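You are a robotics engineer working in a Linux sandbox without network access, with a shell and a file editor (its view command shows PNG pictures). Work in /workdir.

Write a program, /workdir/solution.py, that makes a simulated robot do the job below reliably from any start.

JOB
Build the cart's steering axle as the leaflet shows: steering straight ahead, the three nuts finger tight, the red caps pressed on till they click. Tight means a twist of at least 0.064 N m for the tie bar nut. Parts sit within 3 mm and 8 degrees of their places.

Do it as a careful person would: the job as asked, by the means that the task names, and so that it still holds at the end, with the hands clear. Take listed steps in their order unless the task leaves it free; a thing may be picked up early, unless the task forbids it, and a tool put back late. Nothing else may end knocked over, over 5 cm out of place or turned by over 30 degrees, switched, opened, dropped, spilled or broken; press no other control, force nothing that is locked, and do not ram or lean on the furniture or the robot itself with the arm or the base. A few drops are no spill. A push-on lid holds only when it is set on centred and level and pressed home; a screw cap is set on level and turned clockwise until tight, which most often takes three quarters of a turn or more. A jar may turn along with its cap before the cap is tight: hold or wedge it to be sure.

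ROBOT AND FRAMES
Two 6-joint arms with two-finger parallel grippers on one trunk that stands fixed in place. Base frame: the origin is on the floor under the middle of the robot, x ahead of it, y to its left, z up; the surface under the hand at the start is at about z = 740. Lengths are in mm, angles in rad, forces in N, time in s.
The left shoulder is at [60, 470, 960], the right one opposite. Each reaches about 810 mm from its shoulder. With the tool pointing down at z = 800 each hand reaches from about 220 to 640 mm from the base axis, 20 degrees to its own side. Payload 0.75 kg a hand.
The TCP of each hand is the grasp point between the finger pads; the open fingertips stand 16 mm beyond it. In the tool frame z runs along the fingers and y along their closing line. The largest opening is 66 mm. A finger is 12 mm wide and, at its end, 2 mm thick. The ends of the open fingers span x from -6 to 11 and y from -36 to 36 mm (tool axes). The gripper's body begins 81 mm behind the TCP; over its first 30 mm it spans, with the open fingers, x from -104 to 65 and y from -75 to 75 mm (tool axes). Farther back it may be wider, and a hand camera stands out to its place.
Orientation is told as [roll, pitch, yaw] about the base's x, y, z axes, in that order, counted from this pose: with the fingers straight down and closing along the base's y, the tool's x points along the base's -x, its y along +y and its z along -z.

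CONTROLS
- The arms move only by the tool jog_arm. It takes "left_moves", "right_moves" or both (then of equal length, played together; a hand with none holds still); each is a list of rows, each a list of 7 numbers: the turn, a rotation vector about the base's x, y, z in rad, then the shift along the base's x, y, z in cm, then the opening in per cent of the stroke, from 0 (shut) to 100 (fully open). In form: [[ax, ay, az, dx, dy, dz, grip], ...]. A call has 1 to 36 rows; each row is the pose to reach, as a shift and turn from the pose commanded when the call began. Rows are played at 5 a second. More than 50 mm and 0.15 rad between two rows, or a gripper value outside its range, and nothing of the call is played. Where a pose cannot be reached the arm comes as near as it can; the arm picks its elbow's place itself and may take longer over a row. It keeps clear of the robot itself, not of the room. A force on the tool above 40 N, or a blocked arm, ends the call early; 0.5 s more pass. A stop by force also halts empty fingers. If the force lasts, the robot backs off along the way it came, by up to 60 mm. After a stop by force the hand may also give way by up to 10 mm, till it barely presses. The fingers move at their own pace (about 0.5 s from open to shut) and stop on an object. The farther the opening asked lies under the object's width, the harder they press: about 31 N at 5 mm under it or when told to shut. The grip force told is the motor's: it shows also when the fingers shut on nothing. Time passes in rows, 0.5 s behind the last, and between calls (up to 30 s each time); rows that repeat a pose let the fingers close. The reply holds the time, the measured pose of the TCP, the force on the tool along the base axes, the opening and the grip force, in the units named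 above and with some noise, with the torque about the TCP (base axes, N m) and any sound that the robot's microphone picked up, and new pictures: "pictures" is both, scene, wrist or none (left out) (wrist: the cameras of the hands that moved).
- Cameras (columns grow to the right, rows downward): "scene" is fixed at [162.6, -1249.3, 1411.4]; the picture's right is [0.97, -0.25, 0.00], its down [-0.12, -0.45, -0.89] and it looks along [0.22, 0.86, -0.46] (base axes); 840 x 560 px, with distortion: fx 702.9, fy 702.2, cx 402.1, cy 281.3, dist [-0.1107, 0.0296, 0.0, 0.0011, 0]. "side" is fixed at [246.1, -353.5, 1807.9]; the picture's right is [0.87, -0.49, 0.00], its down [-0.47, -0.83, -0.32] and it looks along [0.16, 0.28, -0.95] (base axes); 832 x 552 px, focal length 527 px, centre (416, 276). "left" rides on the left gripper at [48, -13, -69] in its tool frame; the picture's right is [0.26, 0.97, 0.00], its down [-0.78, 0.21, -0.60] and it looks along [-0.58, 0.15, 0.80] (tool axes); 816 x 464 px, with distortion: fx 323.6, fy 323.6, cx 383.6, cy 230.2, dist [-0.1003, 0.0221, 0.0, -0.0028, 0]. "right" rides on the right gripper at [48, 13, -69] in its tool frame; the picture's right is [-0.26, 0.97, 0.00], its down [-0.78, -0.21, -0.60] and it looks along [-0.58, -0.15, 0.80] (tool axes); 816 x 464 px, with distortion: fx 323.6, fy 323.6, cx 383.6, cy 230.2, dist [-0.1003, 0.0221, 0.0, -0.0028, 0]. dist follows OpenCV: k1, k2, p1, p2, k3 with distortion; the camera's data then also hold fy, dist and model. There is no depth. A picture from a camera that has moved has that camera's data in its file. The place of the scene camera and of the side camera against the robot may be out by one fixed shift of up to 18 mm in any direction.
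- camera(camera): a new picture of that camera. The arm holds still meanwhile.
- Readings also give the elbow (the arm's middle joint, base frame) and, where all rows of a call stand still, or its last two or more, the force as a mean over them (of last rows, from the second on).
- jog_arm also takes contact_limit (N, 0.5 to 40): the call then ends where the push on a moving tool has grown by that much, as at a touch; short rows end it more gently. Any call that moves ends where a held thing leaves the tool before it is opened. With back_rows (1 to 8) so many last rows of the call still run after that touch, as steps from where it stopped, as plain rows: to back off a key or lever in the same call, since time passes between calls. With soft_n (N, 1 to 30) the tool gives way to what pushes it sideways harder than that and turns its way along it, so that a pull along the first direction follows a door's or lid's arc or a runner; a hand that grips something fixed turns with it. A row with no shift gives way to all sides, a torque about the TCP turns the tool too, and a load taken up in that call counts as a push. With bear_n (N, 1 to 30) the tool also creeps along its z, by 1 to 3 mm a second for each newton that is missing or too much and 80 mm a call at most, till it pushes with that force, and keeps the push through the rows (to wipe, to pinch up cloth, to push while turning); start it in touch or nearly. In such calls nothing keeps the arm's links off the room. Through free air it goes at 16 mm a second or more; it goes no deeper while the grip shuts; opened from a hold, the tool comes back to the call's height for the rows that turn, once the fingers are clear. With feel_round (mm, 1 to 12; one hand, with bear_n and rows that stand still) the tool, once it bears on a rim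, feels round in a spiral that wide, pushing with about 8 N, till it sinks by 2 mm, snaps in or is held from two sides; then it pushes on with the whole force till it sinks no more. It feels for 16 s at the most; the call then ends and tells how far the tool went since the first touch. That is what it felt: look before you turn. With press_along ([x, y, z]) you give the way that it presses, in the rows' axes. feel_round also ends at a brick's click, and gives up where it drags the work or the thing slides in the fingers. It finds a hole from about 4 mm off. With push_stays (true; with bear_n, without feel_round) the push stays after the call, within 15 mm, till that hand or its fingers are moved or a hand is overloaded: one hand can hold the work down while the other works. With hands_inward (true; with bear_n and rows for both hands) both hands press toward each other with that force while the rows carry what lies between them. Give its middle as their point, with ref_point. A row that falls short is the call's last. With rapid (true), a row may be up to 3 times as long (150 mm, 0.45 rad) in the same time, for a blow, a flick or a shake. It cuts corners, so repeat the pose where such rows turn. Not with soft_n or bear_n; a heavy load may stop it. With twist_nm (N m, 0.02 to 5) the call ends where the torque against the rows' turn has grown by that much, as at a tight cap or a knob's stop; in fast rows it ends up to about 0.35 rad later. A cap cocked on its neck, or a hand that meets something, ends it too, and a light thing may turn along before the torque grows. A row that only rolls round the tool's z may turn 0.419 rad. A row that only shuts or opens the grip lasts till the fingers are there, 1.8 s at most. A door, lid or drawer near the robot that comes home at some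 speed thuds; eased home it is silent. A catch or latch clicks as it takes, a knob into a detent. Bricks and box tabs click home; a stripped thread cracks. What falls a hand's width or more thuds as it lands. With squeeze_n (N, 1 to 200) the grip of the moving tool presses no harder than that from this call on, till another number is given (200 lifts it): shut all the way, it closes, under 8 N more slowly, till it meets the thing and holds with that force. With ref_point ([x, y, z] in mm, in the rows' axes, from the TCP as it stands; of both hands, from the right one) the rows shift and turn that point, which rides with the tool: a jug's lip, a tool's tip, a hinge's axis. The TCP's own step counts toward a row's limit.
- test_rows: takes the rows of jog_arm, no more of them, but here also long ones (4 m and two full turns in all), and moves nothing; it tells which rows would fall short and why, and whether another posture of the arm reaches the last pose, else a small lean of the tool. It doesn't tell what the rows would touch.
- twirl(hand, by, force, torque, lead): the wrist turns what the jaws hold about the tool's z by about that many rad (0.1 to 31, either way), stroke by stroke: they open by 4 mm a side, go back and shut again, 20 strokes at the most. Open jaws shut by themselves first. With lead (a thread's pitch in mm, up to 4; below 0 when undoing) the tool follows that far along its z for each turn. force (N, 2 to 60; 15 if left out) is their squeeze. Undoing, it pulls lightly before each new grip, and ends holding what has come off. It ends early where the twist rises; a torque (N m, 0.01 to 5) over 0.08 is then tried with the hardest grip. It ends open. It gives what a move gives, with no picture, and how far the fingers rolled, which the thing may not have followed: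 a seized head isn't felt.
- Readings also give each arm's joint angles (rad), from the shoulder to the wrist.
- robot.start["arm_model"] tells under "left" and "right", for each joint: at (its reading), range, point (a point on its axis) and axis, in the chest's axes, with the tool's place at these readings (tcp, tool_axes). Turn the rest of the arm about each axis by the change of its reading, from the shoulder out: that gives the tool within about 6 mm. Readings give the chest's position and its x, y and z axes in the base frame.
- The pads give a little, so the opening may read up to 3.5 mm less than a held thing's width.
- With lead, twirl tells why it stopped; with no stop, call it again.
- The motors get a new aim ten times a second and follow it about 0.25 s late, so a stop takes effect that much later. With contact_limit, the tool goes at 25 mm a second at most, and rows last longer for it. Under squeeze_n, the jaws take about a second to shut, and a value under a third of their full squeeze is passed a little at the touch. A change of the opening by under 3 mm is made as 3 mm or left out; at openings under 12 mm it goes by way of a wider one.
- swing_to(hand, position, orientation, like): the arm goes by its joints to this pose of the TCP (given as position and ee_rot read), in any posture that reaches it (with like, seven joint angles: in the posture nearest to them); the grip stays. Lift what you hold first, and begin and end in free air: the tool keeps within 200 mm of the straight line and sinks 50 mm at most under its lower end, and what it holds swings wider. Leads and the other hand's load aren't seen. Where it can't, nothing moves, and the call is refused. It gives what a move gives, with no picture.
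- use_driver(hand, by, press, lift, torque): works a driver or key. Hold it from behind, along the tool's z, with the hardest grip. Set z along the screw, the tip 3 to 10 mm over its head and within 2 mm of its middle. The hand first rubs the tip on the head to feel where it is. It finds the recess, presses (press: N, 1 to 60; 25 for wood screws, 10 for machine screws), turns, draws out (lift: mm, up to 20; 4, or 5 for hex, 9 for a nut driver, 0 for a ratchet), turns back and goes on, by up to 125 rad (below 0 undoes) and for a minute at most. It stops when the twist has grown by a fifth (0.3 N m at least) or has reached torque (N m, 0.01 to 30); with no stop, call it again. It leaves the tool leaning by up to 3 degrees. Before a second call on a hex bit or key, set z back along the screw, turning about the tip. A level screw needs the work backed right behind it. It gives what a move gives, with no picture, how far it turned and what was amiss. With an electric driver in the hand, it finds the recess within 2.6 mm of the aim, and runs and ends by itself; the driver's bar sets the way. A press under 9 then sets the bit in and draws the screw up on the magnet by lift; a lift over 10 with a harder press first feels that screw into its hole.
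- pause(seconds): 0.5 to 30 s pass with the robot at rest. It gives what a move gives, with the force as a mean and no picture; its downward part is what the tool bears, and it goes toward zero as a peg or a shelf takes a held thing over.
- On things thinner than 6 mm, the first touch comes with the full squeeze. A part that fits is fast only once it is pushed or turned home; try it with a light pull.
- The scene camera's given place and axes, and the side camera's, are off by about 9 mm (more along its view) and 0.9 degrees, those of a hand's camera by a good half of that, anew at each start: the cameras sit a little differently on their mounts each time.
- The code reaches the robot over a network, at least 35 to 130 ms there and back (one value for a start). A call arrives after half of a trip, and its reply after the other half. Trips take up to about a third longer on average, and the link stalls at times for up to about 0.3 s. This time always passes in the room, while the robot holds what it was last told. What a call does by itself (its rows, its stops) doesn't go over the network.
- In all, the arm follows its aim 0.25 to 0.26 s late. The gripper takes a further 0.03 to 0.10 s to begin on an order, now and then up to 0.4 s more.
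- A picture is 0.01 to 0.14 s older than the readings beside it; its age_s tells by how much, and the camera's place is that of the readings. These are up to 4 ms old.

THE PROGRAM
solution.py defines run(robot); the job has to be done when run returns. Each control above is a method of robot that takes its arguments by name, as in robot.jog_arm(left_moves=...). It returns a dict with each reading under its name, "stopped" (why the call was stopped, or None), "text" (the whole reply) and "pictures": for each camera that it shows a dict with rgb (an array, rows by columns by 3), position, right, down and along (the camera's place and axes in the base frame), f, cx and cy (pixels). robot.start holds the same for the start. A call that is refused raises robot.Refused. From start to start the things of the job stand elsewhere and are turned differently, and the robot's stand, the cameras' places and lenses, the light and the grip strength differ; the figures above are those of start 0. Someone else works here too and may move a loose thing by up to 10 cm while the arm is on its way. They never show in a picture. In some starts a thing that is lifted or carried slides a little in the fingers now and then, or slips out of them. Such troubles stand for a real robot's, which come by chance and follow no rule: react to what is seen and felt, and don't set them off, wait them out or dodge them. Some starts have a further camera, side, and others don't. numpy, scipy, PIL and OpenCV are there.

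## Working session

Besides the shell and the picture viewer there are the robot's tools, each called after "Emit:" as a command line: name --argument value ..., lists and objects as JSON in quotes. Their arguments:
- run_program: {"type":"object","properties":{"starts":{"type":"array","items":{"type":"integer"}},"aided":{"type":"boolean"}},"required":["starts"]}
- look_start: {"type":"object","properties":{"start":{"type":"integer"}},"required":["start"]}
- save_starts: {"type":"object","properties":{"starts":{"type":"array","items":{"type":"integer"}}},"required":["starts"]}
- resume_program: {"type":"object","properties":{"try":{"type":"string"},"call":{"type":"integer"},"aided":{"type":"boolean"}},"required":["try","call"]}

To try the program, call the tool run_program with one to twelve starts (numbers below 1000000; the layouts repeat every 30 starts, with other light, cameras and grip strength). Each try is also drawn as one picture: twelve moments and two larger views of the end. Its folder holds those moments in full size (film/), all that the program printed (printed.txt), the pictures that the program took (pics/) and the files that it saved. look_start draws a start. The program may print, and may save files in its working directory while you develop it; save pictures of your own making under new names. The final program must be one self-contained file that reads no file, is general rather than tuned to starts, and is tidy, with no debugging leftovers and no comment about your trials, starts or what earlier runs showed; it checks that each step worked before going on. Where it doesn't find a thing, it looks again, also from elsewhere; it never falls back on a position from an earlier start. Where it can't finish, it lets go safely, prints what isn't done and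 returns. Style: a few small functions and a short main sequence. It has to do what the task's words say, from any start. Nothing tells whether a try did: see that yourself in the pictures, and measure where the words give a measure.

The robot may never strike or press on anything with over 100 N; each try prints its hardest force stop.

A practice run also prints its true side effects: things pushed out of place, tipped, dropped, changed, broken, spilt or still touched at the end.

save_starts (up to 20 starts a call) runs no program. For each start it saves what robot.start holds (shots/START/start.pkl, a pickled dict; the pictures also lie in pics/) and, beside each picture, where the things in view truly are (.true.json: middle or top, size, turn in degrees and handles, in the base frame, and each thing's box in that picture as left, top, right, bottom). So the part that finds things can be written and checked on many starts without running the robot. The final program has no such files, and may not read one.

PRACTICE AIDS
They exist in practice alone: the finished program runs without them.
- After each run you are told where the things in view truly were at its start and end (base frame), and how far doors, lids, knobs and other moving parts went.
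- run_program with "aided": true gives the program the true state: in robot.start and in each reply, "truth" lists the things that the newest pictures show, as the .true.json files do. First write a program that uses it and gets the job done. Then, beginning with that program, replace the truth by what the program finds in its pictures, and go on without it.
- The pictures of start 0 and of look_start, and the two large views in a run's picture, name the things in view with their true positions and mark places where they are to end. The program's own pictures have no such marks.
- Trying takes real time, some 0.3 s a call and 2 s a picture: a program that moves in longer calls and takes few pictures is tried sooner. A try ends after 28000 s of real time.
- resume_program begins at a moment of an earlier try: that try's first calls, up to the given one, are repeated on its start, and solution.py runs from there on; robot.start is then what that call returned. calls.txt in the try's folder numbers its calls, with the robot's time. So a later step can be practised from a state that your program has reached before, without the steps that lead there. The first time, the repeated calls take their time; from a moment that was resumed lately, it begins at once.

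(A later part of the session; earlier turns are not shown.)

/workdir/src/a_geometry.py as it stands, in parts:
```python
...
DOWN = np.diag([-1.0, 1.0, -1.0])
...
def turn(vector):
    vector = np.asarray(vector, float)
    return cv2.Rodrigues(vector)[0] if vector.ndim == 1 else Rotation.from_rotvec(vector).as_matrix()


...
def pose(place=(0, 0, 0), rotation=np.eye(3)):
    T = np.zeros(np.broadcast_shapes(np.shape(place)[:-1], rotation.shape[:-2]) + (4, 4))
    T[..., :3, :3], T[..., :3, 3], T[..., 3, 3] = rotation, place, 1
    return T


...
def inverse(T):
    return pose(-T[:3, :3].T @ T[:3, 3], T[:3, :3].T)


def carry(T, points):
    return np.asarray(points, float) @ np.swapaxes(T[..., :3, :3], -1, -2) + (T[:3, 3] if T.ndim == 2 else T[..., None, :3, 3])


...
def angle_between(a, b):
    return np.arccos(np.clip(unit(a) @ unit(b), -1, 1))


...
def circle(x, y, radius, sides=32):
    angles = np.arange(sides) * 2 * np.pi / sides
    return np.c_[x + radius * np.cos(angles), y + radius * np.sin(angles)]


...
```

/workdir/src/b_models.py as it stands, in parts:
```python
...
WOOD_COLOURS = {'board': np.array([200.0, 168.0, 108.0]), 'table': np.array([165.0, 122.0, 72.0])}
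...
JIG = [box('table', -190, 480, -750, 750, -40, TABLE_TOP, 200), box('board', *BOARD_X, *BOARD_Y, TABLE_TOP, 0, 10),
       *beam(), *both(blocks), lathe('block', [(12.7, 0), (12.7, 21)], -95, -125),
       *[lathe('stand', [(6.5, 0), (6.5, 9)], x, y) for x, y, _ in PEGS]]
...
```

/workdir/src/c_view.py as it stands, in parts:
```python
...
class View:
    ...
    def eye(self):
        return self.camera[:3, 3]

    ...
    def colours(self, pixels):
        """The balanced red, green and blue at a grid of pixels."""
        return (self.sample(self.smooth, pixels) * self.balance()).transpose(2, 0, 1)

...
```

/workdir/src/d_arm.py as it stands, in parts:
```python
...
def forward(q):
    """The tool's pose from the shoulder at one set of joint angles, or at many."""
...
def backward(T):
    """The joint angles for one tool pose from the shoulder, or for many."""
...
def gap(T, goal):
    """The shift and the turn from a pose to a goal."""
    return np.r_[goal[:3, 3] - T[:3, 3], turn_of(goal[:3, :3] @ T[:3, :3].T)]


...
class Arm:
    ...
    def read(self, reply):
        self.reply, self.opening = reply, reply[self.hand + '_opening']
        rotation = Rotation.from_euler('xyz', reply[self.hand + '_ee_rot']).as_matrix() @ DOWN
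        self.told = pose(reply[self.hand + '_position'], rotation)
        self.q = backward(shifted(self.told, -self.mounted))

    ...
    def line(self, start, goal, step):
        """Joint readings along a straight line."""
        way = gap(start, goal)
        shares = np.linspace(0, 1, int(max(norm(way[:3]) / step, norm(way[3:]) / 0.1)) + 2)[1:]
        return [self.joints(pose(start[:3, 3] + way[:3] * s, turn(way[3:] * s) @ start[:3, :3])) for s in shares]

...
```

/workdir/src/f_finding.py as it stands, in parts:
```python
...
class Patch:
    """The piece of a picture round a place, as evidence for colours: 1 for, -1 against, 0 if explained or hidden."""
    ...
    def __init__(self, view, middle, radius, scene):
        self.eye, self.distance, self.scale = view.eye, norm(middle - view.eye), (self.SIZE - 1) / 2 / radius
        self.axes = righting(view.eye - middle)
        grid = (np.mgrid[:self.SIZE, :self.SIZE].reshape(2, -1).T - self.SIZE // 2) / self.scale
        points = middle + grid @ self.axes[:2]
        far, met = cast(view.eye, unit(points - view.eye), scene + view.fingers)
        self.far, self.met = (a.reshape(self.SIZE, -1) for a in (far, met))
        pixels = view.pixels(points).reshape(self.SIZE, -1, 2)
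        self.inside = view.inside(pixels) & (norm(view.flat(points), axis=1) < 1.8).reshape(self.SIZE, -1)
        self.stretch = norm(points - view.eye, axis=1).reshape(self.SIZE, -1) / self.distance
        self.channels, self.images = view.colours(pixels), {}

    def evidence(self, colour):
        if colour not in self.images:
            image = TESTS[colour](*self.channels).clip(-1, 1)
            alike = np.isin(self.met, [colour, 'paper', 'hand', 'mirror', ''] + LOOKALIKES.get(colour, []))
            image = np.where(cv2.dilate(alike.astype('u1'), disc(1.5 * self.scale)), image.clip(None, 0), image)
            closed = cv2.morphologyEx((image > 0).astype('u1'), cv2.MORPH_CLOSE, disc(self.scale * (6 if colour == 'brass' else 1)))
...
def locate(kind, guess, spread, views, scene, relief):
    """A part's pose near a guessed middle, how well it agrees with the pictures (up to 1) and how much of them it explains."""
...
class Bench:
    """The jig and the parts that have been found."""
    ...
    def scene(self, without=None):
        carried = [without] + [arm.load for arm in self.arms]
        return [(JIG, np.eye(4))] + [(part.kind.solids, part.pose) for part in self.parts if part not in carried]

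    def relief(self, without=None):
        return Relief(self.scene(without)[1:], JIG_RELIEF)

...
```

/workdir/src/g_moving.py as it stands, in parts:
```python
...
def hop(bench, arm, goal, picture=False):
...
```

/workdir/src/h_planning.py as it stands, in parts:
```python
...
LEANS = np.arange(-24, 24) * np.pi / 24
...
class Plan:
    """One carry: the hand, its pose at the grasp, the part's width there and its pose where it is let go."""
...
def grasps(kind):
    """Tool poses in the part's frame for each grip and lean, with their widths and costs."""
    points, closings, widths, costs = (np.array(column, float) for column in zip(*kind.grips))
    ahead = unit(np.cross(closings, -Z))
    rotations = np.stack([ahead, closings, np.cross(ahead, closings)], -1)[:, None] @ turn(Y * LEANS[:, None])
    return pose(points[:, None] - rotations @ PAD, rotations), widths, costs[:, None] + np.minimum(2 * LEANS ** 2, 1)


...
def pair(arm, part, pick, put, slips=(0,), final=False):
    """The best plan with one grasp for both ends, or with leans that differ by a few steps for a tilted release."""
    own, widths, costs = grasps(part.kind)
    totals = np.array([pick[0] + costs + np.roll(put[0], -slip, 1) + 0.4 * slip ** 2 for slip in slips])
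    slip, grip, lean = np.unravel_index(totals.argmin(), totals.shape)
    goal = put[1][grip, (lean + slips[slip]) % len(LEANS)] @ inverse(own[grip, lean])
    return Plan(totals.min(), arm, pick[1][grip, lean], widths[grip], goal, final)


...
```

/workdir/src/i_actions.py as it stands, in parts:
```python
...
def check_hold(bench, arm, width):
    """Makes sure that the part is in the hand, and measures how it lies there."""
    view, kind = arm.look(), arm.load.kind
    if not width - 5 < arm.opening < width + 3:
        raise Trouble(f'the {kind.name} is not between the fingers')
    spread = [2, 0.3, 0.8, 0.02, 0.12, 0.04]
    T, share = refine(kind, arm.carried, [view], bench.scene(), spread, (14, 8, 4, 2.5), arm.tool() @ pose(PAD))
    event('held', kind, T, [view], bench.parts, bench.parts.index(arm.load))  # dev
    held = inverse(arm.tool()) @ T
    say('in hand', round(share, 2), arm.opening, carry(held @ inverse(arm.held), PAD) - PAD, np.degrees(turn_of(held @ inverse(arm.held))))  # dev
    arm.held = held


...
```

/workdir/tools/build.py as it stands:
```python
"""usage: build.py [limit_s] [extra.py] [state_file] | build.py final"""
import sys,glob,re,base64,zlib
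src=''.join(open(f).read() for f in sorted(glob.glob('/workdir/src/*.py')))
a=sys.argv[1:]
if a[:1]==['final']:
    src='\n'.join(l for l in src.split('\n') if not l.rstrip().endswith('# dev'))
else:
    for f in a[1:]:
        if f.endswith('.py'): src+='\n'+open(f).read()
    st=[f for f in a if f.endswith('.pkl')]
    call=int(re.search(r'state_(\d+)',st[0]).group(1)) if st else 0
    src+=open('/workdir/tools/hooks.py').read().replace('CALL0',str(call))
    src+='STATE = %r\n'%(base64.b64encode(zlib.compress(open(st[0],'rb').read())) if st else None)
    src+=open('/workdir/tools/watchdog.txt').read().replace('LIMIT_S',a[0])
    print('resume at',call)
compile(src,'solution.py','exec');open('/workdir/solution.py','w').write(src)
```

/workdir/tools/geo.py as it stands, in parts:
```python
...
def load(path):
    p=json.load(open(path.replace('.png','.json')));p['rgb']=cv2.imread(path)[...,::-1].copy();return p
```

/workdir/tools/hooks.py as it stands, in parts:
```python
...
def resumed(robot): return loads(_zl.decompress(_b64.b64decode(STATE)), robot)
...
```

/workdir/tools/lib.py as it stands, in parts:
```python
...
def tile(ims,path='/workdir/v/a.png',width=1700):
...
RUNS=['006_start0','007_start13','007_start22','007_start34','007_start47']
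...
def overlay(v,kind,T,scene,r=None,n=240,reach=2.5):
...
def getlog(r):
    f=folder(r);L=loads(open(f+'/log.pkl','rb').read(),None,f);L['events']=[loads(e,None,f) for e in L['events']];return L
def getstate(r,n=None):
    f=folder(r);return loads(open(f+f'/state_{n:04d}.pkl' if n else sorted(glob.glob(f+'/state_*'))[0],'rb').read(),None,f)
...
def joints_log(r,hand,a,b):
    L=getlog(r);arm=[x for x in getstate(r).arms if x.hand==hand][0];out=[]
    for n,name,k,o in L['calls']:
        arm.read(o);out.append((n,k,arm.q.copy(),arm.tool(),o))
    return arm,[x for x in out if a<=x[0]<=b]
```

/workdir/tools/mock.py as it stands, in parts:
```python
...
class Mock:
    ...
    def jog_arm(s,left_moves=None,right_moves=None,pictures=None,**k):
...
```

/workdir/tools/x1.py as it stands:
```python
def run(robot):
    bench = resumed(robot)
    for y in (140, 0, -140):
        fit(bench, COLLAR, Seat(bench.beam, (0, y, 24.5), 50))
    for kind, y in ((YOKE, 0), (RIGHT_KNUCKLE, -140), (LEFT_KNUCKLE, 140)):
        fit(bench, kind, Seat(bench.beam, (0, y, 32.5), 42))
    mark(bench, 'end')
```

```bash
cd /workdir && python3 - <<'E'
s=open('src/h_planning.py').read()
s=s.replace('''    own, widths, costs = grasps(part.kind)
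    totals''','''    _, widths, costs = grasps(part.kind)
    totals''')
s=s.replace('''    goal = put[1][grip, (lean + slips[slip]) % len(LEANS)] @ inverse(own[grip, lean])
    return Plan(totals.min(), arm, pick[1][grip, lean], widths[grip], goal, final)''','''    tool = pick[1][grip, lean]
    goal = put[1][grip, (lean + slips[slip]) % len(LEANS)] @ inverse(tool) @ part.pose
    return Plan(totals.min(), arm, tool, widths[grip], goal, final)''')
open('src/h_planning.py','w').write(s)
E
cat > tools/ev.py <<'E'
"""ev.py RUN TAG[,TAG] [first last] [-k kind] [-e]: overlays of logged events"""
exec(open('/workdir/tools/lib.py').read())
a=sys.argv[1:];ev='-e' in a;kd=a[a.index('-k')+1] if '-k' in a else '';n=int(a[a.index('-n')+1]) if '-n' in a else 200
lo,hi=(int(a[2]),int(a[3])) if len(a)>3 and a[2].isdigit() else (0,1e9)
ims=[]
for r in a[0].split(','):
  for e in getlog(r)['events']:
    if e[1] in a[1].split(',') and lo<=e[0]<=hi and kd in e[2].name:
        _,tag,kind,T,views,parts,i=e;scene=[(JIG,np.eye(4))]+[(p.kind.solids,p.pose) for j,p in enumerate(parts) if j!=i]
        for v in views:
            im=overlay(v,kind,T,scene,r=kind.radius*(1.8 if kind.turns>1 else 1.1),n=n if kind.turns>1 else 2*n);cv2.putText(im,f'{r[-2:]} {e[0]} {tag}',(2,12),0,.4,(255,255,255));ims.append(im)
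            if ev:
                P=Patch(v,carry(T,kind.middle),kind.radius*1.8,scene);x=P.channels.transpose(1,2,0).clip(0,255).astype('uint8')[...,::-1]
                y=np.repeat(((P.evidence(kind.colour)+1)*127).astype('uint8')[...,None],3,2);ims.append(cv2.resize(np.vstack([x,y]),(len(im)//2,len(im))))
tile(ims)
E
python3 tools/ev.py 011 examine,held -e
```

```text
(no output)
```

View /workdir/v/a.png

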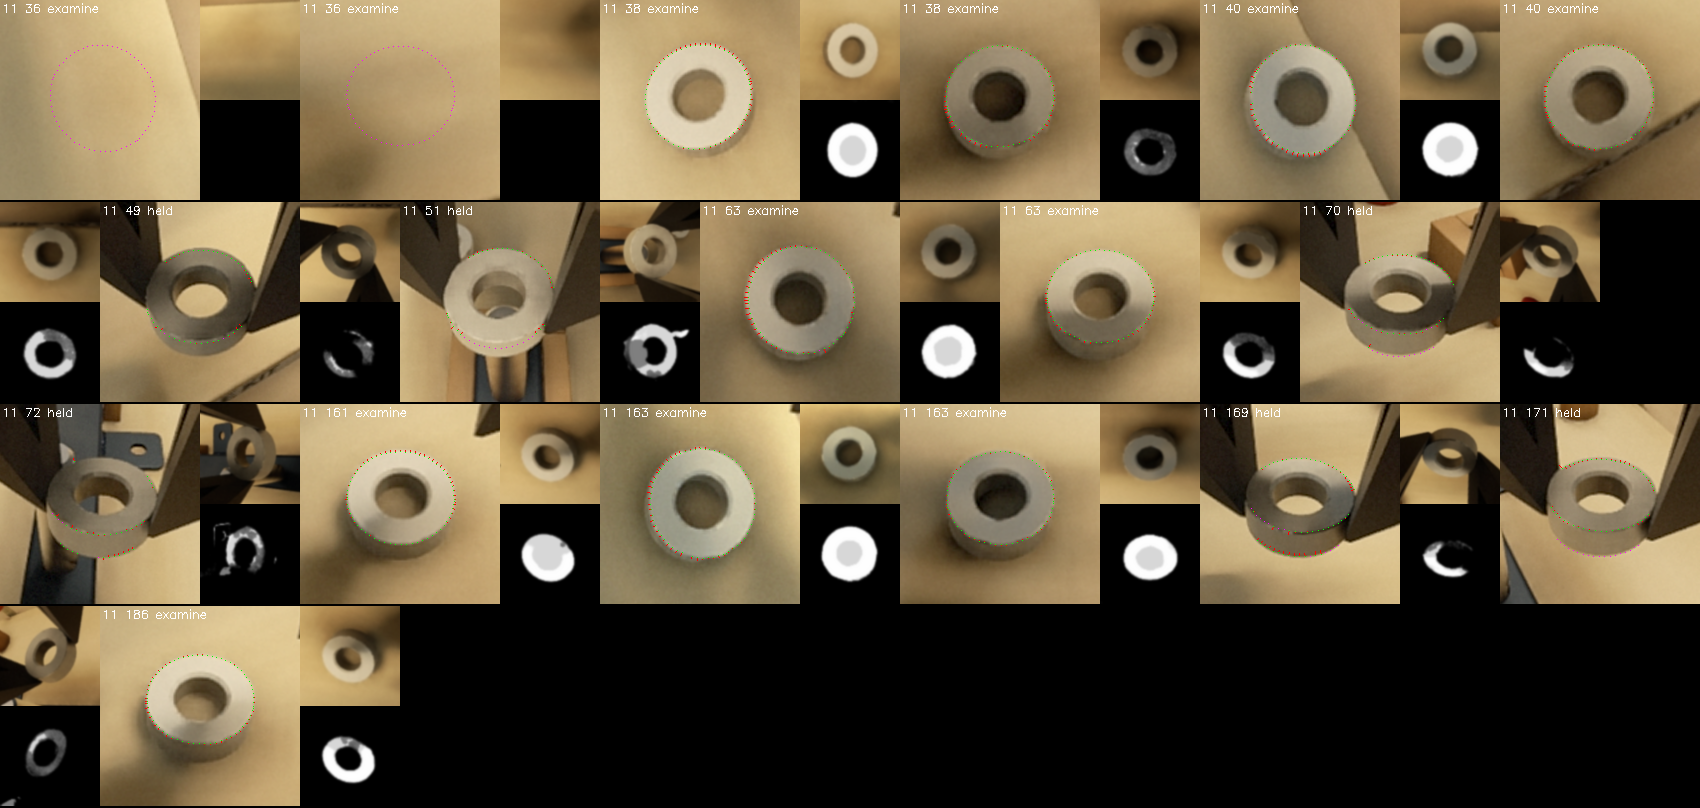

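```bash
cd /workdir && python3 - <<'E'
s=open('src/f_finding.py').read()
s=s.replace('''        self.channels, self.images = view.colours(pixels), {}
''','''        self.channels, self.images = view.colours(pixels), {}
        wood = max(WOOD_COLOURS, key=lambda wood: (self.met == wood).sum())
        around = self.channels[:, (self.met == wood) & self.inside & (self.channels[0] > 50)]
        if around.shape[1] > 2000:
            gains = np.median(around[0] / np.maximum(around, 1), 1) * WOOD_COLOURS[wood] / WOOD_COLOURS[wood][0]
            self.channels *= gains.clip(0.85, 1.2)[:, None, None]
''')
open('src/f_finding.py','w').write(s)
s=open('src/i_actions.py').read()
s=s.replace("spread = [2, 0.3, 0.8, 0.02, 0.12, 0.04]","spread = [2, 0.3, 0.8, 0.01, 0.02, 0.02] if kind.turns > 1 else [2, 0.3, 1.5, 0.03, 0.12, 0.06]")
open('src/i_actions.py','w').write(s)
E
cat > tools/redo.py <<'E'
"""redo.py RUNS [-k kind]: re-runs locate on the logged examinations"""
exec(open('/workdir/tools/lib.py').read())
a=sys.argv[1:];kd=a[a.index('-k')+1] if '-k' in a else ''
for r in a[0].split(','):
  for e in getlog(r)['events']:
    if e[1]=='examine' and kd in e[2].name:
        _,tag,kind,T,views,parts,i=e;B=Bench([]);B.parts=parts;p=parts[i]
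        T2,s,m=locate(kind,p.middle,6+kind.radius/6,views,B.scene(p),B.relief(p))
        print(r,e[0],kind.name,len(views),round(s,2),carry(T2,kind.middle).round(1),(carry(T2,kind.middle)-carry(T,kind.middle)).round(1),[round(np.degrees(angle_between(t[:3,2],Z))) for t in (T,T2)])
E
python3 tools/redo.py 011; python3 tools/build.py 1500 tools/x1.py v/s0/state_0034.pkl
```

```text
011 36 thrust collar 2 -0.99 [-108.1  397.1    3.9] [ 0.5 32.   0. ] [0, 0]
011 38 thrust collar 2 0.89 [-31.1 219.7   4. ] [-0.  0.  0.] [0, 0]
011 40 thrust collar 2 0.89 [-123.9  302.6    4.4] [0. 0. 0.] [0, 0]
011 63 thrust collar 2 0.86 [-30.8 220.1   3.8] [-0. -0.  0.] [0, 0]
011 161 thrust collar 1 0.81 [-100.3  240.1    4. ] [ 0.  0. -0.] [0, 0]
011 163 thrust collar 2 0.91 [-99.9 239.8   3.9] [0. 0. 0.] [0, 0]
011 186 thrust collar 1 0.83 [-99.1 241.2   4.1] [-0. -0. -0.] [0, 0]
resume at 34
```

Emit:
resume_program --try "008_start0" --call 34

```text
start 0: the program ran to its end; ended at 853 s after 464 calls; force stops 3, the hardest at 54 N; side effects: none; picture: runs/012_start0/film.png
truly, at the start (base frame, mm): left steering knuckle middle [553.0, 240.0, 768.0], turned 54.0 degrees; right steering knuckle middle [601.0, -301.0, 768.0], turned 23.0 degrees; steering yoke middle [551.0, -456.0, 768.0], turned 80.0 degrees; steering tie bar middle [581.0, -50.0, 768.0], turned -90.0 degrees; thrust collar middle [397.0, 170.0, 756.0], turned 20.0 degrees; link spacer middle [361.0, 127.0, 757.0], turned -2.0 degrees; tie bar washer middle [385.0, -282.0, 762.0], turned -90.0 degrees; thrust collar middle [304.0, 253.0, 756.0], turned 137.0 degrees; link spacer middle [392.0, 262.0, 757.0], turned 93.0 degrees; tie bar washer middle [385.0, -334.0, 762.0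], turned -90.0 degrees; thrust collar middle [315.0, 322.0, 756.0], turned -114.0 degrees; link spacer middle [433.0, 384.0, 748.0], turned 178.0 degrees; tie bar washer middle [385.0, -386.0, 762.0], turned -90.0 degrees; drawbar pin middle [286.0, -177.0, 762.0], turned -132.0 degrees; tie bar nut middle [410.0, -542.0, 744.0], turned 70.0 degrees; kingpin cap middle [527.0, 36.0, 759.0], turned -104.0 degrees
truly, at the end (base frame, mm): left steering knuckle middle [467.0, 117.0, 800.0], turned -90.0 degrees; right steering knuckle middle [465.0, -220.0, 800.0], turned -93.0 degrees; steering yoke middle [426.0, -50.0, 801.0], turned -106.0 degrees; steering tie bar middle [581.0, -50.0, 768.0], turned -90.0 degrees; thrust collar middle [428.0, 90.0, 781.0], turned 27.0 degrees; link spacer middle [361.0, 127.0, 757.0], turned -2.0 degrees; tie bar washer middle [385.0, -282.0, 762.0], turned -90.0 degrees; thrust collar middle [428.0, -50.0, 781.0], turned 169.0 degrees; link spacer middle [392.0, 262.0, 757.0], turned 93.0 degrees; tie bar washer middle [385.0, -334.0, 762.0], turned -90.0 degrees; thrust collar middle [428.0, -190.0, 781.0], turned 179.0 degrees; link spacer middle [433.0, 384.0, 748.0], turned 178.0 degrees; tie bar washer middle [385.0, -386.0, 762.0], turned -90.0 degrees; drawbar pin middle [286.0, -177.0, 762.0], turned -132.0 degrees; tie bar nut middle [410.0, -542.0, 744.0], turned 70.0 degrees; kingpin cap middle [527.0, 36.0, 759.0], turned -104.0 degrees
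04] [-1.7, -1.7, 2.5]
[424] down [-0.52  0.43  1.81  0.11 -0.    0.03] [-7.3, -7.8, 7.2]
[425] down [-0.58  0.87  1.41  0.01  0.12  0.03] [-9.6, -10.5, 11.2]
[427] MARK right knuckle
[430] examine right knuckle 0.69 [ 173.23 -250.09   15.4 ] moved [ 0.39 -0.45 -0.65] tilt 0
[430] plan right 1.5 True [  -0.  -140.    32.5] tilt 0
[437] at grasp [-1.83 -0.15 -0.77  0.09  0.11  0.38]
[438] gripped 21.1 31.6 of 21.6
[439] in hand 0.57 21.1 [0.52 0.2  0.01] [-1.09 -0.8  -0.4 ]
[441] in hand 0.58 21.1 [ 1.29 -0.25 -0.63] [1.34 0.22 0.73]
[441] host seen 0.62 [-0.24 -0.27 -0.  ]
[444] lined up [ 0.2   0.18 46.47 -0.66  0.58  0.17]
[445] threading [0. 0.] [ 0.77  0.55 33.84  0.09  0.06 -0.01] rise 42 [3.0, 1.6, -0.6]
[446] down [ 1.05  0.69  2.29  0.25 -0.39 -0.17] [2.6, 2.1, 0.6]
[447] down [ 0.85  0.77  1.49  0.18 -0.42  0.06] [2.1, 1.0, 3.8]
[449] MARK left knuckle
[452] examine left knuckle 0.79 [124.41 290.29  16.42] moved [ 0.67 -0.24  0.44] tilt 0
[452] plan left 1.6 True [  0.  140.   32.5] tilt 0
[459] at grasp [ 0.76  0.13  1.   -0.17 -0.03  0.01]
[460] gripped 21.1 31.1 of 21.6
[461] in hand 0.68 21.1 [ 0.89  0.34 -0.69] [-1.1  -1.53  0.15]
[463] in hand 0.72 21.1 [-0.35 -0.21  0.19] [ 0.37  0.63 -0.05]
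[463] host seen 0.73 [-0.01 -0.12 -0.02]
[467] lined up [-1.86  0.8  45.02  0.92  0.73 -0.06]
[468] threading [0. 0.] [ 0.96  0.1  35.59 -0.07  0.09 -0.39] rise 42 [-1.3, 1.8, 0.2]
[469] down [ 0.99  0.39  1.55 -0.31 -0.21  0.19] [-3.4, 3.4, 10.6]
[470] down [ 0.98  0.38  1.55 -0.31 -0.21  0.3 ] [-7.7, 8.6, 8.4]
[471] down [ 1.09  0.32  1.55  0.01 -0.48 -0.03] [-6.3, 7.7, 7.8]
[472] down [ 1.13  0.32  1.5  -0.06 -0.2  -0.08] [-6.3, 7.4, 11.0]
Trying again: the left knuckle sticks on its pin.
[476] set down [-0.52 -4.13  0.77 -0.32 -0.29 -0.14]
[478] examine left knuckle 0.78 [139.44 433.69  16.02] moved [ 0.25  2.7  -0.47] tilt 0
[480] examine left knuckle 0.75 [139.5  432.    16.18] moved [ 0.06 -1.69  0.16] tilt 0
[480] plan left 0.9 True [  0.  140.   32.5] tilt 0
[486] at grasp [-0.84  0.01 -1.46 -0.13  0.21 -0.16]
[487] gripped 21.1 30.7 of 21.6
[488] in hand 0.58 21.1 [ 0.19  0.04 -0.89] [-0.16 -1.01 -0.48]
[490] in hand 0.75 21.1 [-0.5  -0.1  -0.34] [-0.16  0.05  0.04]
[490] host seen 0.61 [-0.13 -0.33  0.01]
[494] lined up [-0.93  0.05 45.77 -0.05 -0.22 -0.06]
[495] threading [0. 0.] [ 1.05 -0.99 37.57 -0.52 -0.2  -0.13] rise 42 [-1.8, 1.9, 6.8]
[496] down [ 1.23 -2.84  0.51 -0.54 -0.77 -0.35] [2.0, -3.2, 0.4]
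[498] MARK end
real s 1160 cpu s 36
```

```bash
cd /workdir && grep -v "host seen\|at grasp\|gripped" runs/012_start0/printed.txt | head -150 | cut -c1-130 | awk 'NR<=75 || NR%3==0'
```

```text
[34] MARK thrust collar
[36] examine thrust collar -0.98 [-105.39  394.27    3.9 ] moved [ 7.81 22.8   0.04] tilt 0
Trying again: the thrust collar is not where it was seen.
[38] examine thrust collar 0.89 [-31.09 219.73   3.91] moved [ 0.24 -0.47  0.02] tilt 0
[38] plan left 0.0 True [ -0.  140.   24.5] tilt 0
[46] in hand 0.65 23.8 [0.63 0.06 0.42] [ 0.02  0.49 -0.  ]
[48] in hand 0.7 23.8 [-0.19  0.02 -0.08] [-0.06 -0.13  0.01]
[52] lined up [-0.53  0.37 53.44  0.06  0.02  0.08]
[53] threading [0. 0.] [ 0.34 -0.31 47.62 -0.07 -0.09  0.04] rise 50 [-3.4, 2.6, 9.5]
[59] threading [1.3 0. ] [ 2.98 -1.67 47.38 -0.47 -0.42  0.13] rise 50 [0.5, -1.1, 9.1]
[65] threading [0.4  1.24] [ 0.88 -0.53 45.5  -0.35 -0.37 -0.01] rise 50 [-1.5, 1.7, 6.1]
[66] down [ 3.14 -2.77  2.15 -0.63 -0.65 -0.19] [3.5, -3.1, 4.8]
[67] down [ 3.19 -2.59  1.44 -0.64 -0.58  0.21] [6.9, -6.4, 4.2]
[69] MARK thrust collar
[71] examine thrust collar 0.91 [-123.83  302.77    4.07] moved [ 0.32  0.45 -0.25] tilt 5
[71] plan left 1.2 True [ 0.  -0.  24.5] tilt 13
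[78] in hand 0.46 24.1 [-0.03 -0.04  0.09] [ 0.07 -0.22 -0.08]
[80] in hand 0.41 24.1 [-0.7  -0.22  0.11] [ 0.09 -0.5  -0.13]
[84] lined up [ 0.03  0.8  54.17  0.22  0.26  0.13]
[85] threading [0. 0.] [ 1.1  -1.3  40.01 -0.09 -0.22 -0.11] rise 50 [3.1, -5.3, 1.5]
[86] down [ 0.63 -1.36  4.21 -0.33 -0.31  0.1 ] [0.8, -1.5, 1.8]
[87] down [ 0.93 -1.56  1.75 -0.42 -0.11 -0.19] [-4.8, 5.0, 5.1]
[88] down [ 1.   -1.66  1.5  -0.32 -0.31 -0.02] [0.7, -1.2, 6.4]
[89] down [ 0.49 -1.    1.   -0.18 -0.22 -0.01] [1.2, -2.4, 7.2]
[91] MARK thrust collar
[98] examine thrust collar 0.89 [-25.68 364.9    3.82] moved [ 0.11 -0.68 -0.23] tilt 0
[98] plan left 2.0 False [-72.   40.   -0.1] tilt 0
[106] in hand 0.7 23.4 [0.29 0.01 0.21] [ 0.02  0.1  -0.01]
[109] set down [ 1.38 -0.84  0.8  -0.28  0.01  0.52]
[111] examine thrust collar 0.91 [-70.3   38.29   4.08] moved [ 0.29 -0.86 -0.72] tilt 0
[114] examine thrust collar 0.91 [-71.24  38.2    4.02] moved [-0.94 -0.09 -0.06] tilt 0
[114] plan right 0.0 True [   0.  -140.    24.5] tilt 0
[122] in hand 0.75 23.5 [ 0.41 -0.14 -0.48] [-0.02 -0.41  0.  ]
[124] in hand 0.74 23.5 [0.48 0.06 0.36] [ 0.03  0.01 -0.  ]
[128] lined up [-0.28  0.91 53.4   0.14 -0.17  0.29]
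[129] threading [0. 0.] [-0.02  0.29 43.58  0.46 -0.51  0.09] rise 50 [0.7, 2.2, 0.7]
[130] down [ 0.06 -0.14  0.3  -0.12 -0.06 -0.36] [-1.5, -0.4, 8.6]
[132] MARK yoke
[134] examine yoke 0.78 [ 123.39 -406.08   15.75] moved [ 0.14 -0.19 -0.09] tilt 0
[134] plan right 0.4 True [ 0.  -0.  32.5] tilt 0
[143] in hand 0.36 21.6 [ 1.02  0.07 -1.33] [0.05 2.34 0.98]
[146] in hand 0.46 21.6 [-2.27  0.   -0.83] [ 0.14 -0.26 -0.29]
[150] lined up [-1.56 -1.22 45.12 -0.59  0.56 -0.  ]
[151] threading [0. 0.] [-0.11  1.14 36.83  0.27 -0.25  0.08] rise 42 [0.5, -0.1, -1.1]
[152] down [ 0.03  0.89  3.33  0.18 -0.2   0.37] [-2.7, -5.0, 8.9]
[153] down [ 0.11  0.81  3.33  0.2  -0.21 -0.31] [-5.7, -6.4, 9.5]
[154] down [ 0.27  0.94  3.12  0.09 -0.08 -0.04] [-8.7, -8.7, 14.6]
[155] down [ 0.42  1.74  1.59  0.31 -0.04  0.15] [-7.3, -6.9, 16.6]
Trying again: the yoke sticks on its pin.
[159] set down [ 0.85  0.94  1.16  0.15 -0.2   0.34]
[161] examine yoke 0.93 [  72.91 -195.17   20.72] moved [ -2.89   3.94 -13.84] tilt 4
[163] examine yoke 0.85 [  78.63 -197.68   16.05] moved [ 5.72 -2.51 -4.68] tilt 0
[163] plan right 0.0 True [ 0.  -0.  32.5] tilt 0
[169] in hand 0.28 21.6 [ 2.34  0.02 -1.25] [-1.3   3.2   0.25]
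[171] in hand 0.28 21.6 [-0.24  0.01 -0.08] [-0.66  0.96  0.22]
[175] lined up [ 1.45 -0.18 45.22 -0.53  0.46 -0.1 ]
[176] threading [0. 0.] [-0.05  0.53 36.29 -0.14  0.27  0.03] rise 42 [2.3, 2.1, -4.2]
[177] CALL jog_arm stopped in row 5 (right hand): the force on the tool passed its limit at 43 N (the readings are from after the 
[177] down [-1.09  3.41 28.57  1.03 -0.6  -0.12] [-1.4, -1.4, 5.9]
[178] down [-0.55  3.66 28.38  1.08 -0.73 -0.36] [-13.9, -14.1, 27.9]
[179] CALL jog_arm stopped in row 2 (right hand): the force on the tool passed its limit at 54 N (the readings are from after the 
[179] down [-0.86  3.85 28.46  1.26 -0.74 -0.46] [-1.7, -1.4, 5.4]
[180] down [-0.22  4.44 28.14  1.26 -0.63 -0.46] [-18.0, -19.2, 25.5]
Trying again: the yoke sticks on its pin.
[184] set down [ 2.04  0.73  0.46  0.08 -0.37 -0.14]
[186] examine yoke 0.91 [-104.76 -317.88   18.42] moved [-6.7   1.42  1.96] tilt 4
[188] examine yoke 0.77 [-102.28 -319.98   16.52] moved [ 2.48 -2.1  -1.9 ] tilt 0
[188] plan right 0.0 True [ 0.   0.  32.5] tilt 0
[195] in hand 0.38 21.6 [ 0.32 -0.   -0.97] [ 0.92 -0.14  0.43]
[197] in hand 0.46 21.6 [-0.72  0.09 -1.81] [-0.94  5.22  0.3 ]
[201] lined up [ 1.22  0.19 46.48 -3.19  2.87 -0.25]
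[202] threading [0. 0.] [ 0.09  1.72 41.29  0.52 -0.2   0.19] rise 42 [3.4, 3.0, -4.0]
[208] threading [1.3 0. ] [-0.04  1.6  37.59  0.09  0.06  0.09] rise 42 [-0.4, -0.5, -0.4]
[209] down [-0.12  0.95  3.4   0.38 -0.2   0.5 ] [-1.7, -1.2, 7.9]
[210] down [ 0.08  0.91  3.36  0.21 -0.43 -0.14] [-6.7, -6.6, 6.3]
Trying again: the yoke sticks on its pin.
[220] examine yoke 0.78 [  76.84 -198.44   15.71] moved [ 1.78 -3.45 -0.36] tilt 0
[230] in hand 0.41 21.6 [-0.94  0.04 -1.37] [0.14 2.61 0.44]
[236] down [-0.36  0.61  5.38  0.58 -0.49  0.17] [-1.6, 0.1, -1.8]
[239] down [-0.22  0.6   2.08  0.21 -0.19 -0.08] [-7.8, -6.6, 11.7]
[245] examine yoke 0.9 [-100.81    1.21   15.75] moved [-3.73  1.72 -2.06] tilt 2
[254] in hand 0.56 21.6 [ 0.29  0.1  -0.04] [ 0.61 -1.34  0.39]
[261] threading [0. 0.] [ 0.03  2.84 39.5   0.38 -0.16  0.11] rise 42 [1.5, 1.3, 1.5]
[269] down [-0.07  0.29  1.93  0.31 -0.17 -0.24] [-5.4, -2.6, 3.3]
Trying again: the yoke sticks on its pin.
[279] examine yoke 0.85 [-100.66    2.9    17.76] moved [-2.22 -0.2   1.53] tilt 5
[288] in hand 0.44 21.7 [-0.99  0.07 -2.25] [-0.16  3.45 -0.15]
[294] down [-0.36  0.1   3.13 -0.32  0.17 -0.21] [-2.2, -2.5, 1.2]
[297] down [-0.05  1.22  2.43  0.59 -0.45  0.11] [-9.3, -7.7, 10.7]
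[303] examine yoke 0.89 [-96.27  -1.52  16.26] moved [ 2.33 -1.55 -1.68] tilt 0
[314] in hand 0.54 21.6 [0.62 0.15 0.19] [ 0.63 -1.54  0.06]
[321] threading [0. 0.] [ 1.31  2.99 45.33  0.94 -0.61 -0.25] rise 42 [2.0, 3.4, 3.9]
[329] down [ 0.07  0.96  2.37  0.21 -0.06 -0.2 ] [-4.5, -3.6, 14.4]
Trying again: the yoke sticks on its pin.
[339] examine yoke 0.73 [-103.24    4.26   15.97] moved [-3.75  1.03 -0.14] tilt 0
Trying again: the yoke is not between the fingers.
[361] in hand 0.53 21.6 [ 0.1   0.02 -0.12] [ 0.64 -1.22 -0.2 ]
[368] threading [0. 0.] [ 0.63  1.09 44.33  0.55 -0.48 -0.09] rise 42 [2.0, 1.7, 3.9]
[386] threading [-1.05  0.76] [-0.31  1.34 39.46  0.22 -0.46 -0.19] rise 42 [1.8, 0.1, -1.3]
[404] threading [2.6 0. ] [ 5.39  2.6  44.91  0.7  -0.67 -0.36] rise 42 [-0.2, -0.8, 14.3]
```

```bash
cd /workdir && cat >> tools/lib.py <<'E'
def commands_log(r,hand):
    arm,J=joints_log(r,hand,0,1e9);cmd=forward([a for a in getstate(r).arms if a.hand==hand][0].command);out=[]
    for n,k,q,T,o in J:
        if hand+'_moves' in k:
            C=backward(np.array([pose(cmd[:3,3]+np.array(r[3:6])*10,turn(r[:3])@cmd[:3,:3]) for r in k[hand+'_moves']]));cmd=forward(C[-1])
            if o['stopped']: cmd=forward(q)
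            out.append((n,C,q,T,o))
    return arm,out
E
python3 - <<'E'
exec(open('/workdir/tools/lib.py').read())
for hand,rs in(('left',[(48,54),(80,85),(463,468)]),('right',[(124,129),(146,151),(255,262)])):
  arm,J=commands_log('012',hand)
  for a,b in zip(J,J[1:]):
    n,C,q,T,o=b
    if any(x<n<=y for x,y in rs): print(n,'dc',((C[-1]-a[1][-1])*1e3).round().astype(int),'dq',((q-a[2])*1e3).round().astype(int),'c-q',((C[-1]-q)*1e3).round().astype(int),'dj',((np.array(o[hand+'_joint angles'])-a[4][hand+'_joint angles'])*1e3).round().astype(int)[[0,1,3,4,5,6]],round(o['time_s']-a[4]['time_s'],1))
E
```

```text
49 dc [ 4  3  2 -2  8  1] dq [ 0  2  5  0 -4  1] c-q [ 4 -4 -5 -6  5  1] dj [ 0  4  4  0 -1  0] 1.1
50 dc [ 2  1  1 -1  0 -2] dq [ 1  3  1 -1  2 -5] c-q [ 5 -6 -5 -6  4  5] dj [0 2 2 0 1 5] 1.0
51 dc [ 1  0  0  2 -8  5] dq [1 2 0 0 0 3] c-q [ 5 -7 -5 -4 -5  8] dj [ 0  1  1  2 -1 -3] 1.0
52 dc [ 0 -3 -1  0 -4  2] dq [ 0  0  2  0 -3  0] c-q [ 5 -9 -7 -4 -5  9] dj [ 0  0  0  0 -2  0] 1.0
53 dc [  0  21  11  -2 -29   2] dq [  0   9   3   0 -15   1] c-q [  5   2   1  -5 -19  10] dj [  0   9   6   0 -18  -2] 1.2
54 dc [  2 -38 -31   0  39   2] dq [  2  -1 -30  -3  29   3] c-q [  5 -35  -1  -3  -9   9] dj [ -3   0 -32   2  30  -2] 1.0
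81 dc [-5 20  1  6 22 -2] dq [-3 -1 23 10 -1 -5] c-q [  0   1 -25  -3  11   2] dj [  4   0  20 -11   1   6] 1.1
82 dc [  0 -16  -4  -4  -8   5] dq [-1  1 -7  0  6 -2] c-q [  1 -17 -22  -7  -3   8] dj [ 0  0 -3  0  4  0] 1.0
83 dc [ 3 -6 -2 -2 -2  3] dq [ 1 -1 -1 -9 -6 13] c-q [  3 -22 -22  -1   1  -1] dj [  0   0  -3   9  -5 -11] 1.0
84 dc [  3   1   1   7   9 -10] dq [  2  -1   1   5   7 -10] c-q [  4 -20 -23   1   3  -1] dj [-2  0  0 -5  7 11] 1.0
85 dc [ -3  26  37   1 -50   5] dq [ -2  14  22   3 -45   3] c-q [ 3 -8 -7 -1 -2  1] dj [  2  10  26  -4 -47  -4] 1.2
464 dc [-6  1  1  5  0 -9] dq [ -1   5   1   4   3 -12] c-q [ -5 -13   7  -4 -12   2] dj [ 0  3  0 -2  3 13] 1.2
465 dc [-3 -3  0  2 -5  6] dq [-3  1 -1  3 -2  8] c-q [ -5 -17   7  -4 -15   1] dj [ 3  2  0 -4 -2 -7] 1.0
466 dc [ 0 -4  0 -5 -2 -7] dq [ -3  -1   3  -2  -7 -12] c-q [ -3 -20   4  -6 -11   6] dj [ 2  0  4  4 -7 10] 1.1
467 dc [ 5 -7 -1  6  4  9] dq [ 0  2 -2  3 11  6] c-q [  2 -29   4  -4 -17  10] dj [ 0  0  0 -4  9 -5] 1.0
468 dc [  2  15  39  -6 -62   2] dq [  4   2  29  -4 -51  11] c-q [  0 -15  14  -6 -29   0] dj [ -3   2  26   4 -50 -12] 1.3
125 dc [-6  4  2  1  6  2] dq [-2  6  5  3 -1  6] c-q [-4 -1 -5  3  0 -4] dj [-2  7  6  0  0 10] 1.1
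126 dc [-1  1  1 -6 -9 -7] dq [ -4   3  -1   0  -3 -11] c-q [-1 -3 -4 -3 -7  0] dj [ -3   1   0   0  -3 -12] 1.0
127 dc [ 4  1  0  2 -2  7] dq [ 1  1  0 -3 -1 11] c-q [ 2 -3 -4  2 -8 -4] dj [ 0  2  0  0  0 11] 1.0
128 dc [ 3  0  0  1 -2 -7] dq [ 3  2  0  2 -4 -9] c-q [ 1 -5 -4  1 -5 -2] dj [ 3  2  0  2 -6 -7] 1.0
129 dc [ -5  22   8   0 -26   6] dq [ -2  10  19   1 -37   1] c-q [ -2   6 -14   0   6   3] dj [ -2  10  15   0 -35   0] 1.2
147 dc [ 3  4  2 -1 11  3] dq [ 0 13 -1  2 16  0] c-q [  0 -10 -16   3  -1  -4] dj [ 0 12  0  2 16  0] 1.1
148 dc [  2  -8  -2  -2 -16   2] dq [  0   0   0   0 -11   0] c-q [  2 -17 -19   1  -5  -2] dj [  0   0  -1   0 -12   0] 1.0
149 dc [ 1 -7 -1 -2  1  2] dq [ 0  0 -4  0 -8  0] c-q [  3 -24 -16  -1   3   0] dj [ 0  0 -4  0 -7  0] 1.0
150 dc [ 1  3  1 -1 16  1] dq [ 2  0  4 -1 15  2] c-q [  2 -21 -19  -1   4  -1] dj [ 3  0  5 -2 15  1] 1.0
151 dc [ -1  18  31   0 -55  -4] dq [  1   0  29   0 -49  -1] c-q [  0  -3 -18  -1  -1  -3] dj [  0   0  28   0 -49   0] 1.2
256 dc [ 15 -25  77 -11 -52  22] dq [ 15  -9 101  -8 -78  14] c-q [  4 -31  10  -2   1   9] dj [ 15  -7  98 -11 -75  15] 1.2
257 dc [-18  -1   0  34 -15 -24] dq [-16  -1  -3  29  -1 -19] c-q [  2 -31  13   3 -12   4] dj [-17   0  -5  30   2 -19] 1.2
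258 dc [ -4   8   1  14 -10  -9] dq [ -1   0   0   9 -18  -4] c-q [ -1 -23  13   8  -4  -2] dj [ -2   0  -2  10 -17  -5] 1.0
259 dc [-4  9  1  8 13 -7] dq [-7  2  9 12  4 -9] c-q [  1 -15   6   3   5   0] dj [-5  0 14 11  0 -7] 1.0
260 dc [  0 -17  -3   2 -10  -2] dq [ 0  0 -1  0  1  1] c-q [  1 -32   3   5  -6  -3] dj [0 0 0 2 1 0] 1.0
261 dc [  -1  -50  137    4 -145  -11] dq [   1  -54  120    7 -134  -10] c-q [ -2 -28  20   3 -17  -3] dj [   2  -54  118    6 -134   -9] 1.2
262 dc [ -2 -10 -37  -4  41   0] dq [  0  -2 -30  -4  28   2] c-q [ -3 -36  13   2  -5  -5] dj [  0   0 -33  -3  30   0] 1.0
```

```bash
cd /workdir
cat > tools/x2.py <<'E'
def run(robot):
    bench = resumed(robot); R, L = bench.arms; out = []
    hop(bench, R, pose((0, -140, 140), turn(Z * .7) @ DOWN)); hop(bench, L, pose((70, 140, 120), turn(Z * -.7) @ turn(Y * -.1) @ DOWN))
    base = {a: a.command.copy() for a in bench.arms}
    def go(tag, ds):
        k = {}
        for a in bench.arms:
            s = forward(a.command); st = [gap(s, forward(base[a] + np.array(d) / 1e3)) for d in ds]
            k[a.hand + '_moves'] = [[*map(float, x[3:]), *map(float, x[:3] / 10), 100] for x in st]; a.command = base[a] + np.array(ds[-1]) / 1e3
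        o = robot.jog_arm(**k)
        for a in bench.arms: a.read(o)
        out.append((tag, np.array(ds[-1], float), [(a.q - base[a]) * 1e3 for a in bench.arms], o['time_s'], [o[a.hand + '_joint angles'] for a in bench.arms]))
    one = np.ones(6)
    for i in range(6): go('still', [0 * one])
    for d in list(range(3, 40, 3)) + list(range(36, -40, -3)) + list(range(-36, 1, 3)): go('ramp', [d * one])
    rng = np.random.default_rng(0); A = np.array([10, 26, 22, 14, 22, 12.])
    for i in range(12):
        t = rng.uniform(-15, 15, 6); go('dither', [t + A * s for s in (1, 1, -.75, -.75, .5, .5, -.3, -.3, 0, 0)])
    for i in range(12):
        t = rng.uniform(-15, 15, 6); go('oneway', [t + np.array([-15, -45, -35, -20, 35, -20]) * s for s in (1, 1, 1, .75, .5, .3, .15, 0, 0)])
    _pk.dump(out, open('steps.pkl', 'wb'))
E
python3 tools/build.py 600 tools/x2.py v/s0/state_0034.pkl
```

```text
resume at 34
```

Emit:
resume_program --try "008_start0" --call 34

```text
start 0: the program ran to its end; ended at 230 s after 84 calls; force stops 0; side effects: none; picture: runs/013_start0/film.png
truly, at the start (base frame, mm): left steering knuckle middle [553.0, 240.0, 768.0], turned 54.0 degrees; right steering knuckle middle [601.0, -301.0, 768.0], turned 23.0 degrees; steering yoke middle [551.0, -456.0, 768.0], turned 80.0 degrees; steering tie bar middle [581.0, -50.0, 768.0], turned -90.0 degrees; thrust collar middle [397.0, 170.0, 756.0], turned 20.0 degrees; link spacer middle [361.0, 127.0, 757.0], turned -2.0 degrees; tie bar washer middle [385.0, -282.0, 762.0], turned -90.0 degrees; thrust collar middle [304.0, 253.0, 756.0], turned 137.0 degrees; link spacer middle [392.0, 262.0, 757.0], turned 93.0 degrees; tie bar washer middle [385.0, -334.0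, 762.0], turned -90.0 degrees; thrust collar middle [315.0, 322.0, 756.0], turned -114.0 degrees; link spacer middle [433.0, 384.0, 748.0], turned 178.0 degrees; tie bar washer middle [385.0, -386.0, 762.0], turned -90.0 degrees; drawbar pin middle [286.0, -177.0, 762.0], turned -132.0 degrees; tie bar nut middle [410.0, -542.0, 744.0], turned 70.0 degrees; kingpin cap middle [527.0, 36.0, 759.0], turned -104.0 degrees
truly, at the end (base frame, mm): left steering knuckle middle [553.0, 240.0, 768.0], turned 54.0 degrees; right steering knuckle middle [601.0, -301.0, 768.0], turned 23.0 degrees; steering yoke middle [551.0, -456.0, 768.0], turned 80.0 degrees; steering tie bar middle [581.0, -50.0, 768.0], turned -90.0 degrees; thrust collar middle [397.0, 170.0, 756.0], turned 20.0 degrees; link spacer middle [361.0, 127.0, 757.0], turned -2.0 degrees; tie bar washer middle [385.0, -282.0, 762.0], turned -90.0 degrees; thrust collar middle [304.0, 253.0, 756.0], turned 137.0 degrees; link spacer middle [392.0, 262.0, 757.0], turned 93.0 degrees; tie bar washer middle [385.0, -334.0, 762.0], turned -90.0 degrees; thrust collar middle [315.0, 322.0, 756.0], turned -114.0 degrees; link spacer middle [433.0, 384.0, 748.0], turned 178.0 degrees; tie bar washer middle [385.0, -386.0, 762.0], turned -90.0 degrees; drawbar pin middle [286.0, -177.0, 762.0], turned -132.0 degrees; tie bar nut middle [410.0, -542.0, 744.0], turned 70.0 degrees; kingpin cap middle [527.0, 36.0, 759.0], turned -104.0 degrees
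real s 84 cpu s 2
```

```bash
cd /workdir && python3 - <<'E'
import pickle,numpy as np,cv2
o=pickle.load(open('runs/013_start0/steps.pkl','rb'))
np.set_printoptions(precision=1,suppress=True,linewidth=200)
im=np.full((2*280,6*280,3),255,'u1')
for a in range(2):
  for j in range(6):
    P=np.array([(e[1][j],e[2][a][j]) for e in o if e[0] in('still','ramp')]);f=lambda p:(int(j*280+140+p[0]*2.6),int(a*280+140-p[1]*2.6))
    cv2.line(im,f((-45,-45)),f((45,45)),(200,200,200))
    for p,q in zip(P,P[1:]): cv2.line(im,f(p),f(q),(0,0,0));cv2.circle(im,f(q),2,(0,0,0),-1)
    for e in o:
        if e[0] in('dither','oneway'): cv2.circle(im,f((e[1][j],e[2][a][j])),2,(0,0,255) if e[0]=='dither' else (255,0,0),-1)
  for t in('dither','oneway'):
    D=np.array([e[2][a]-e[1] for e in o if e[0]==t]);print(a,t,D.mean(0),D.std(0))
  print(np.array([e[2][a] for e in o[:6]]))
cv2.imwrite('v/a.png',im)
E
```

```text
0 dither [-1.  14.9  9.8 -3.  -1.3  0. ] [2.1 3.3 7.5 0.9 3.9 3.2]
0 oneway [-1.8  2.7  2.2 -4.4  4.8 -1.9] [1.7 2.7 4.6 1.1 3.7 2.7]
[[  2.1   3.2  26.3  -4.6 -11.    4. ]
 [  2.1   3.6  25.5  -4.7 -10.7   4. ]
 [  2.2   4.1  24.8  -4.7 -10.4   4.1]
 [  2.1   2.9  26.3  -4.7 -12.8   3.9]
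 [  2.1   3.3  25.6  -4.7 -12.5   4. ]
 [  2.6   3.9  25.8  -4.7 -13.2   4.4]]
1 dither [ 0.1 20.9  5.4  1.6  3.4 -1.9] [ 2.2  7.7 11.6  1.5  6.2  2.6]
1 oneway [-2.7  4.7  9.6  0.3  0.7 -2.4] [1.9 5.3 9.5 2.8 5.8 3.6]
[[-7.1  7.9 20.7  5.4 -4.9 -6.4]
 [-7.1  8.6 19.3  5.4 -4.3 -6.4]
 [-7.   9.  18.6  5.4 -3.9 -6.3]
 [-6.8  7.8 21.   5.4 -7.1 -6. ]
 [-6.7  8.2 20.3  5.4 -6.8 -5.9]
 [-6.5  8.6 19.6  5.4 -6.4 -5.8]]
```

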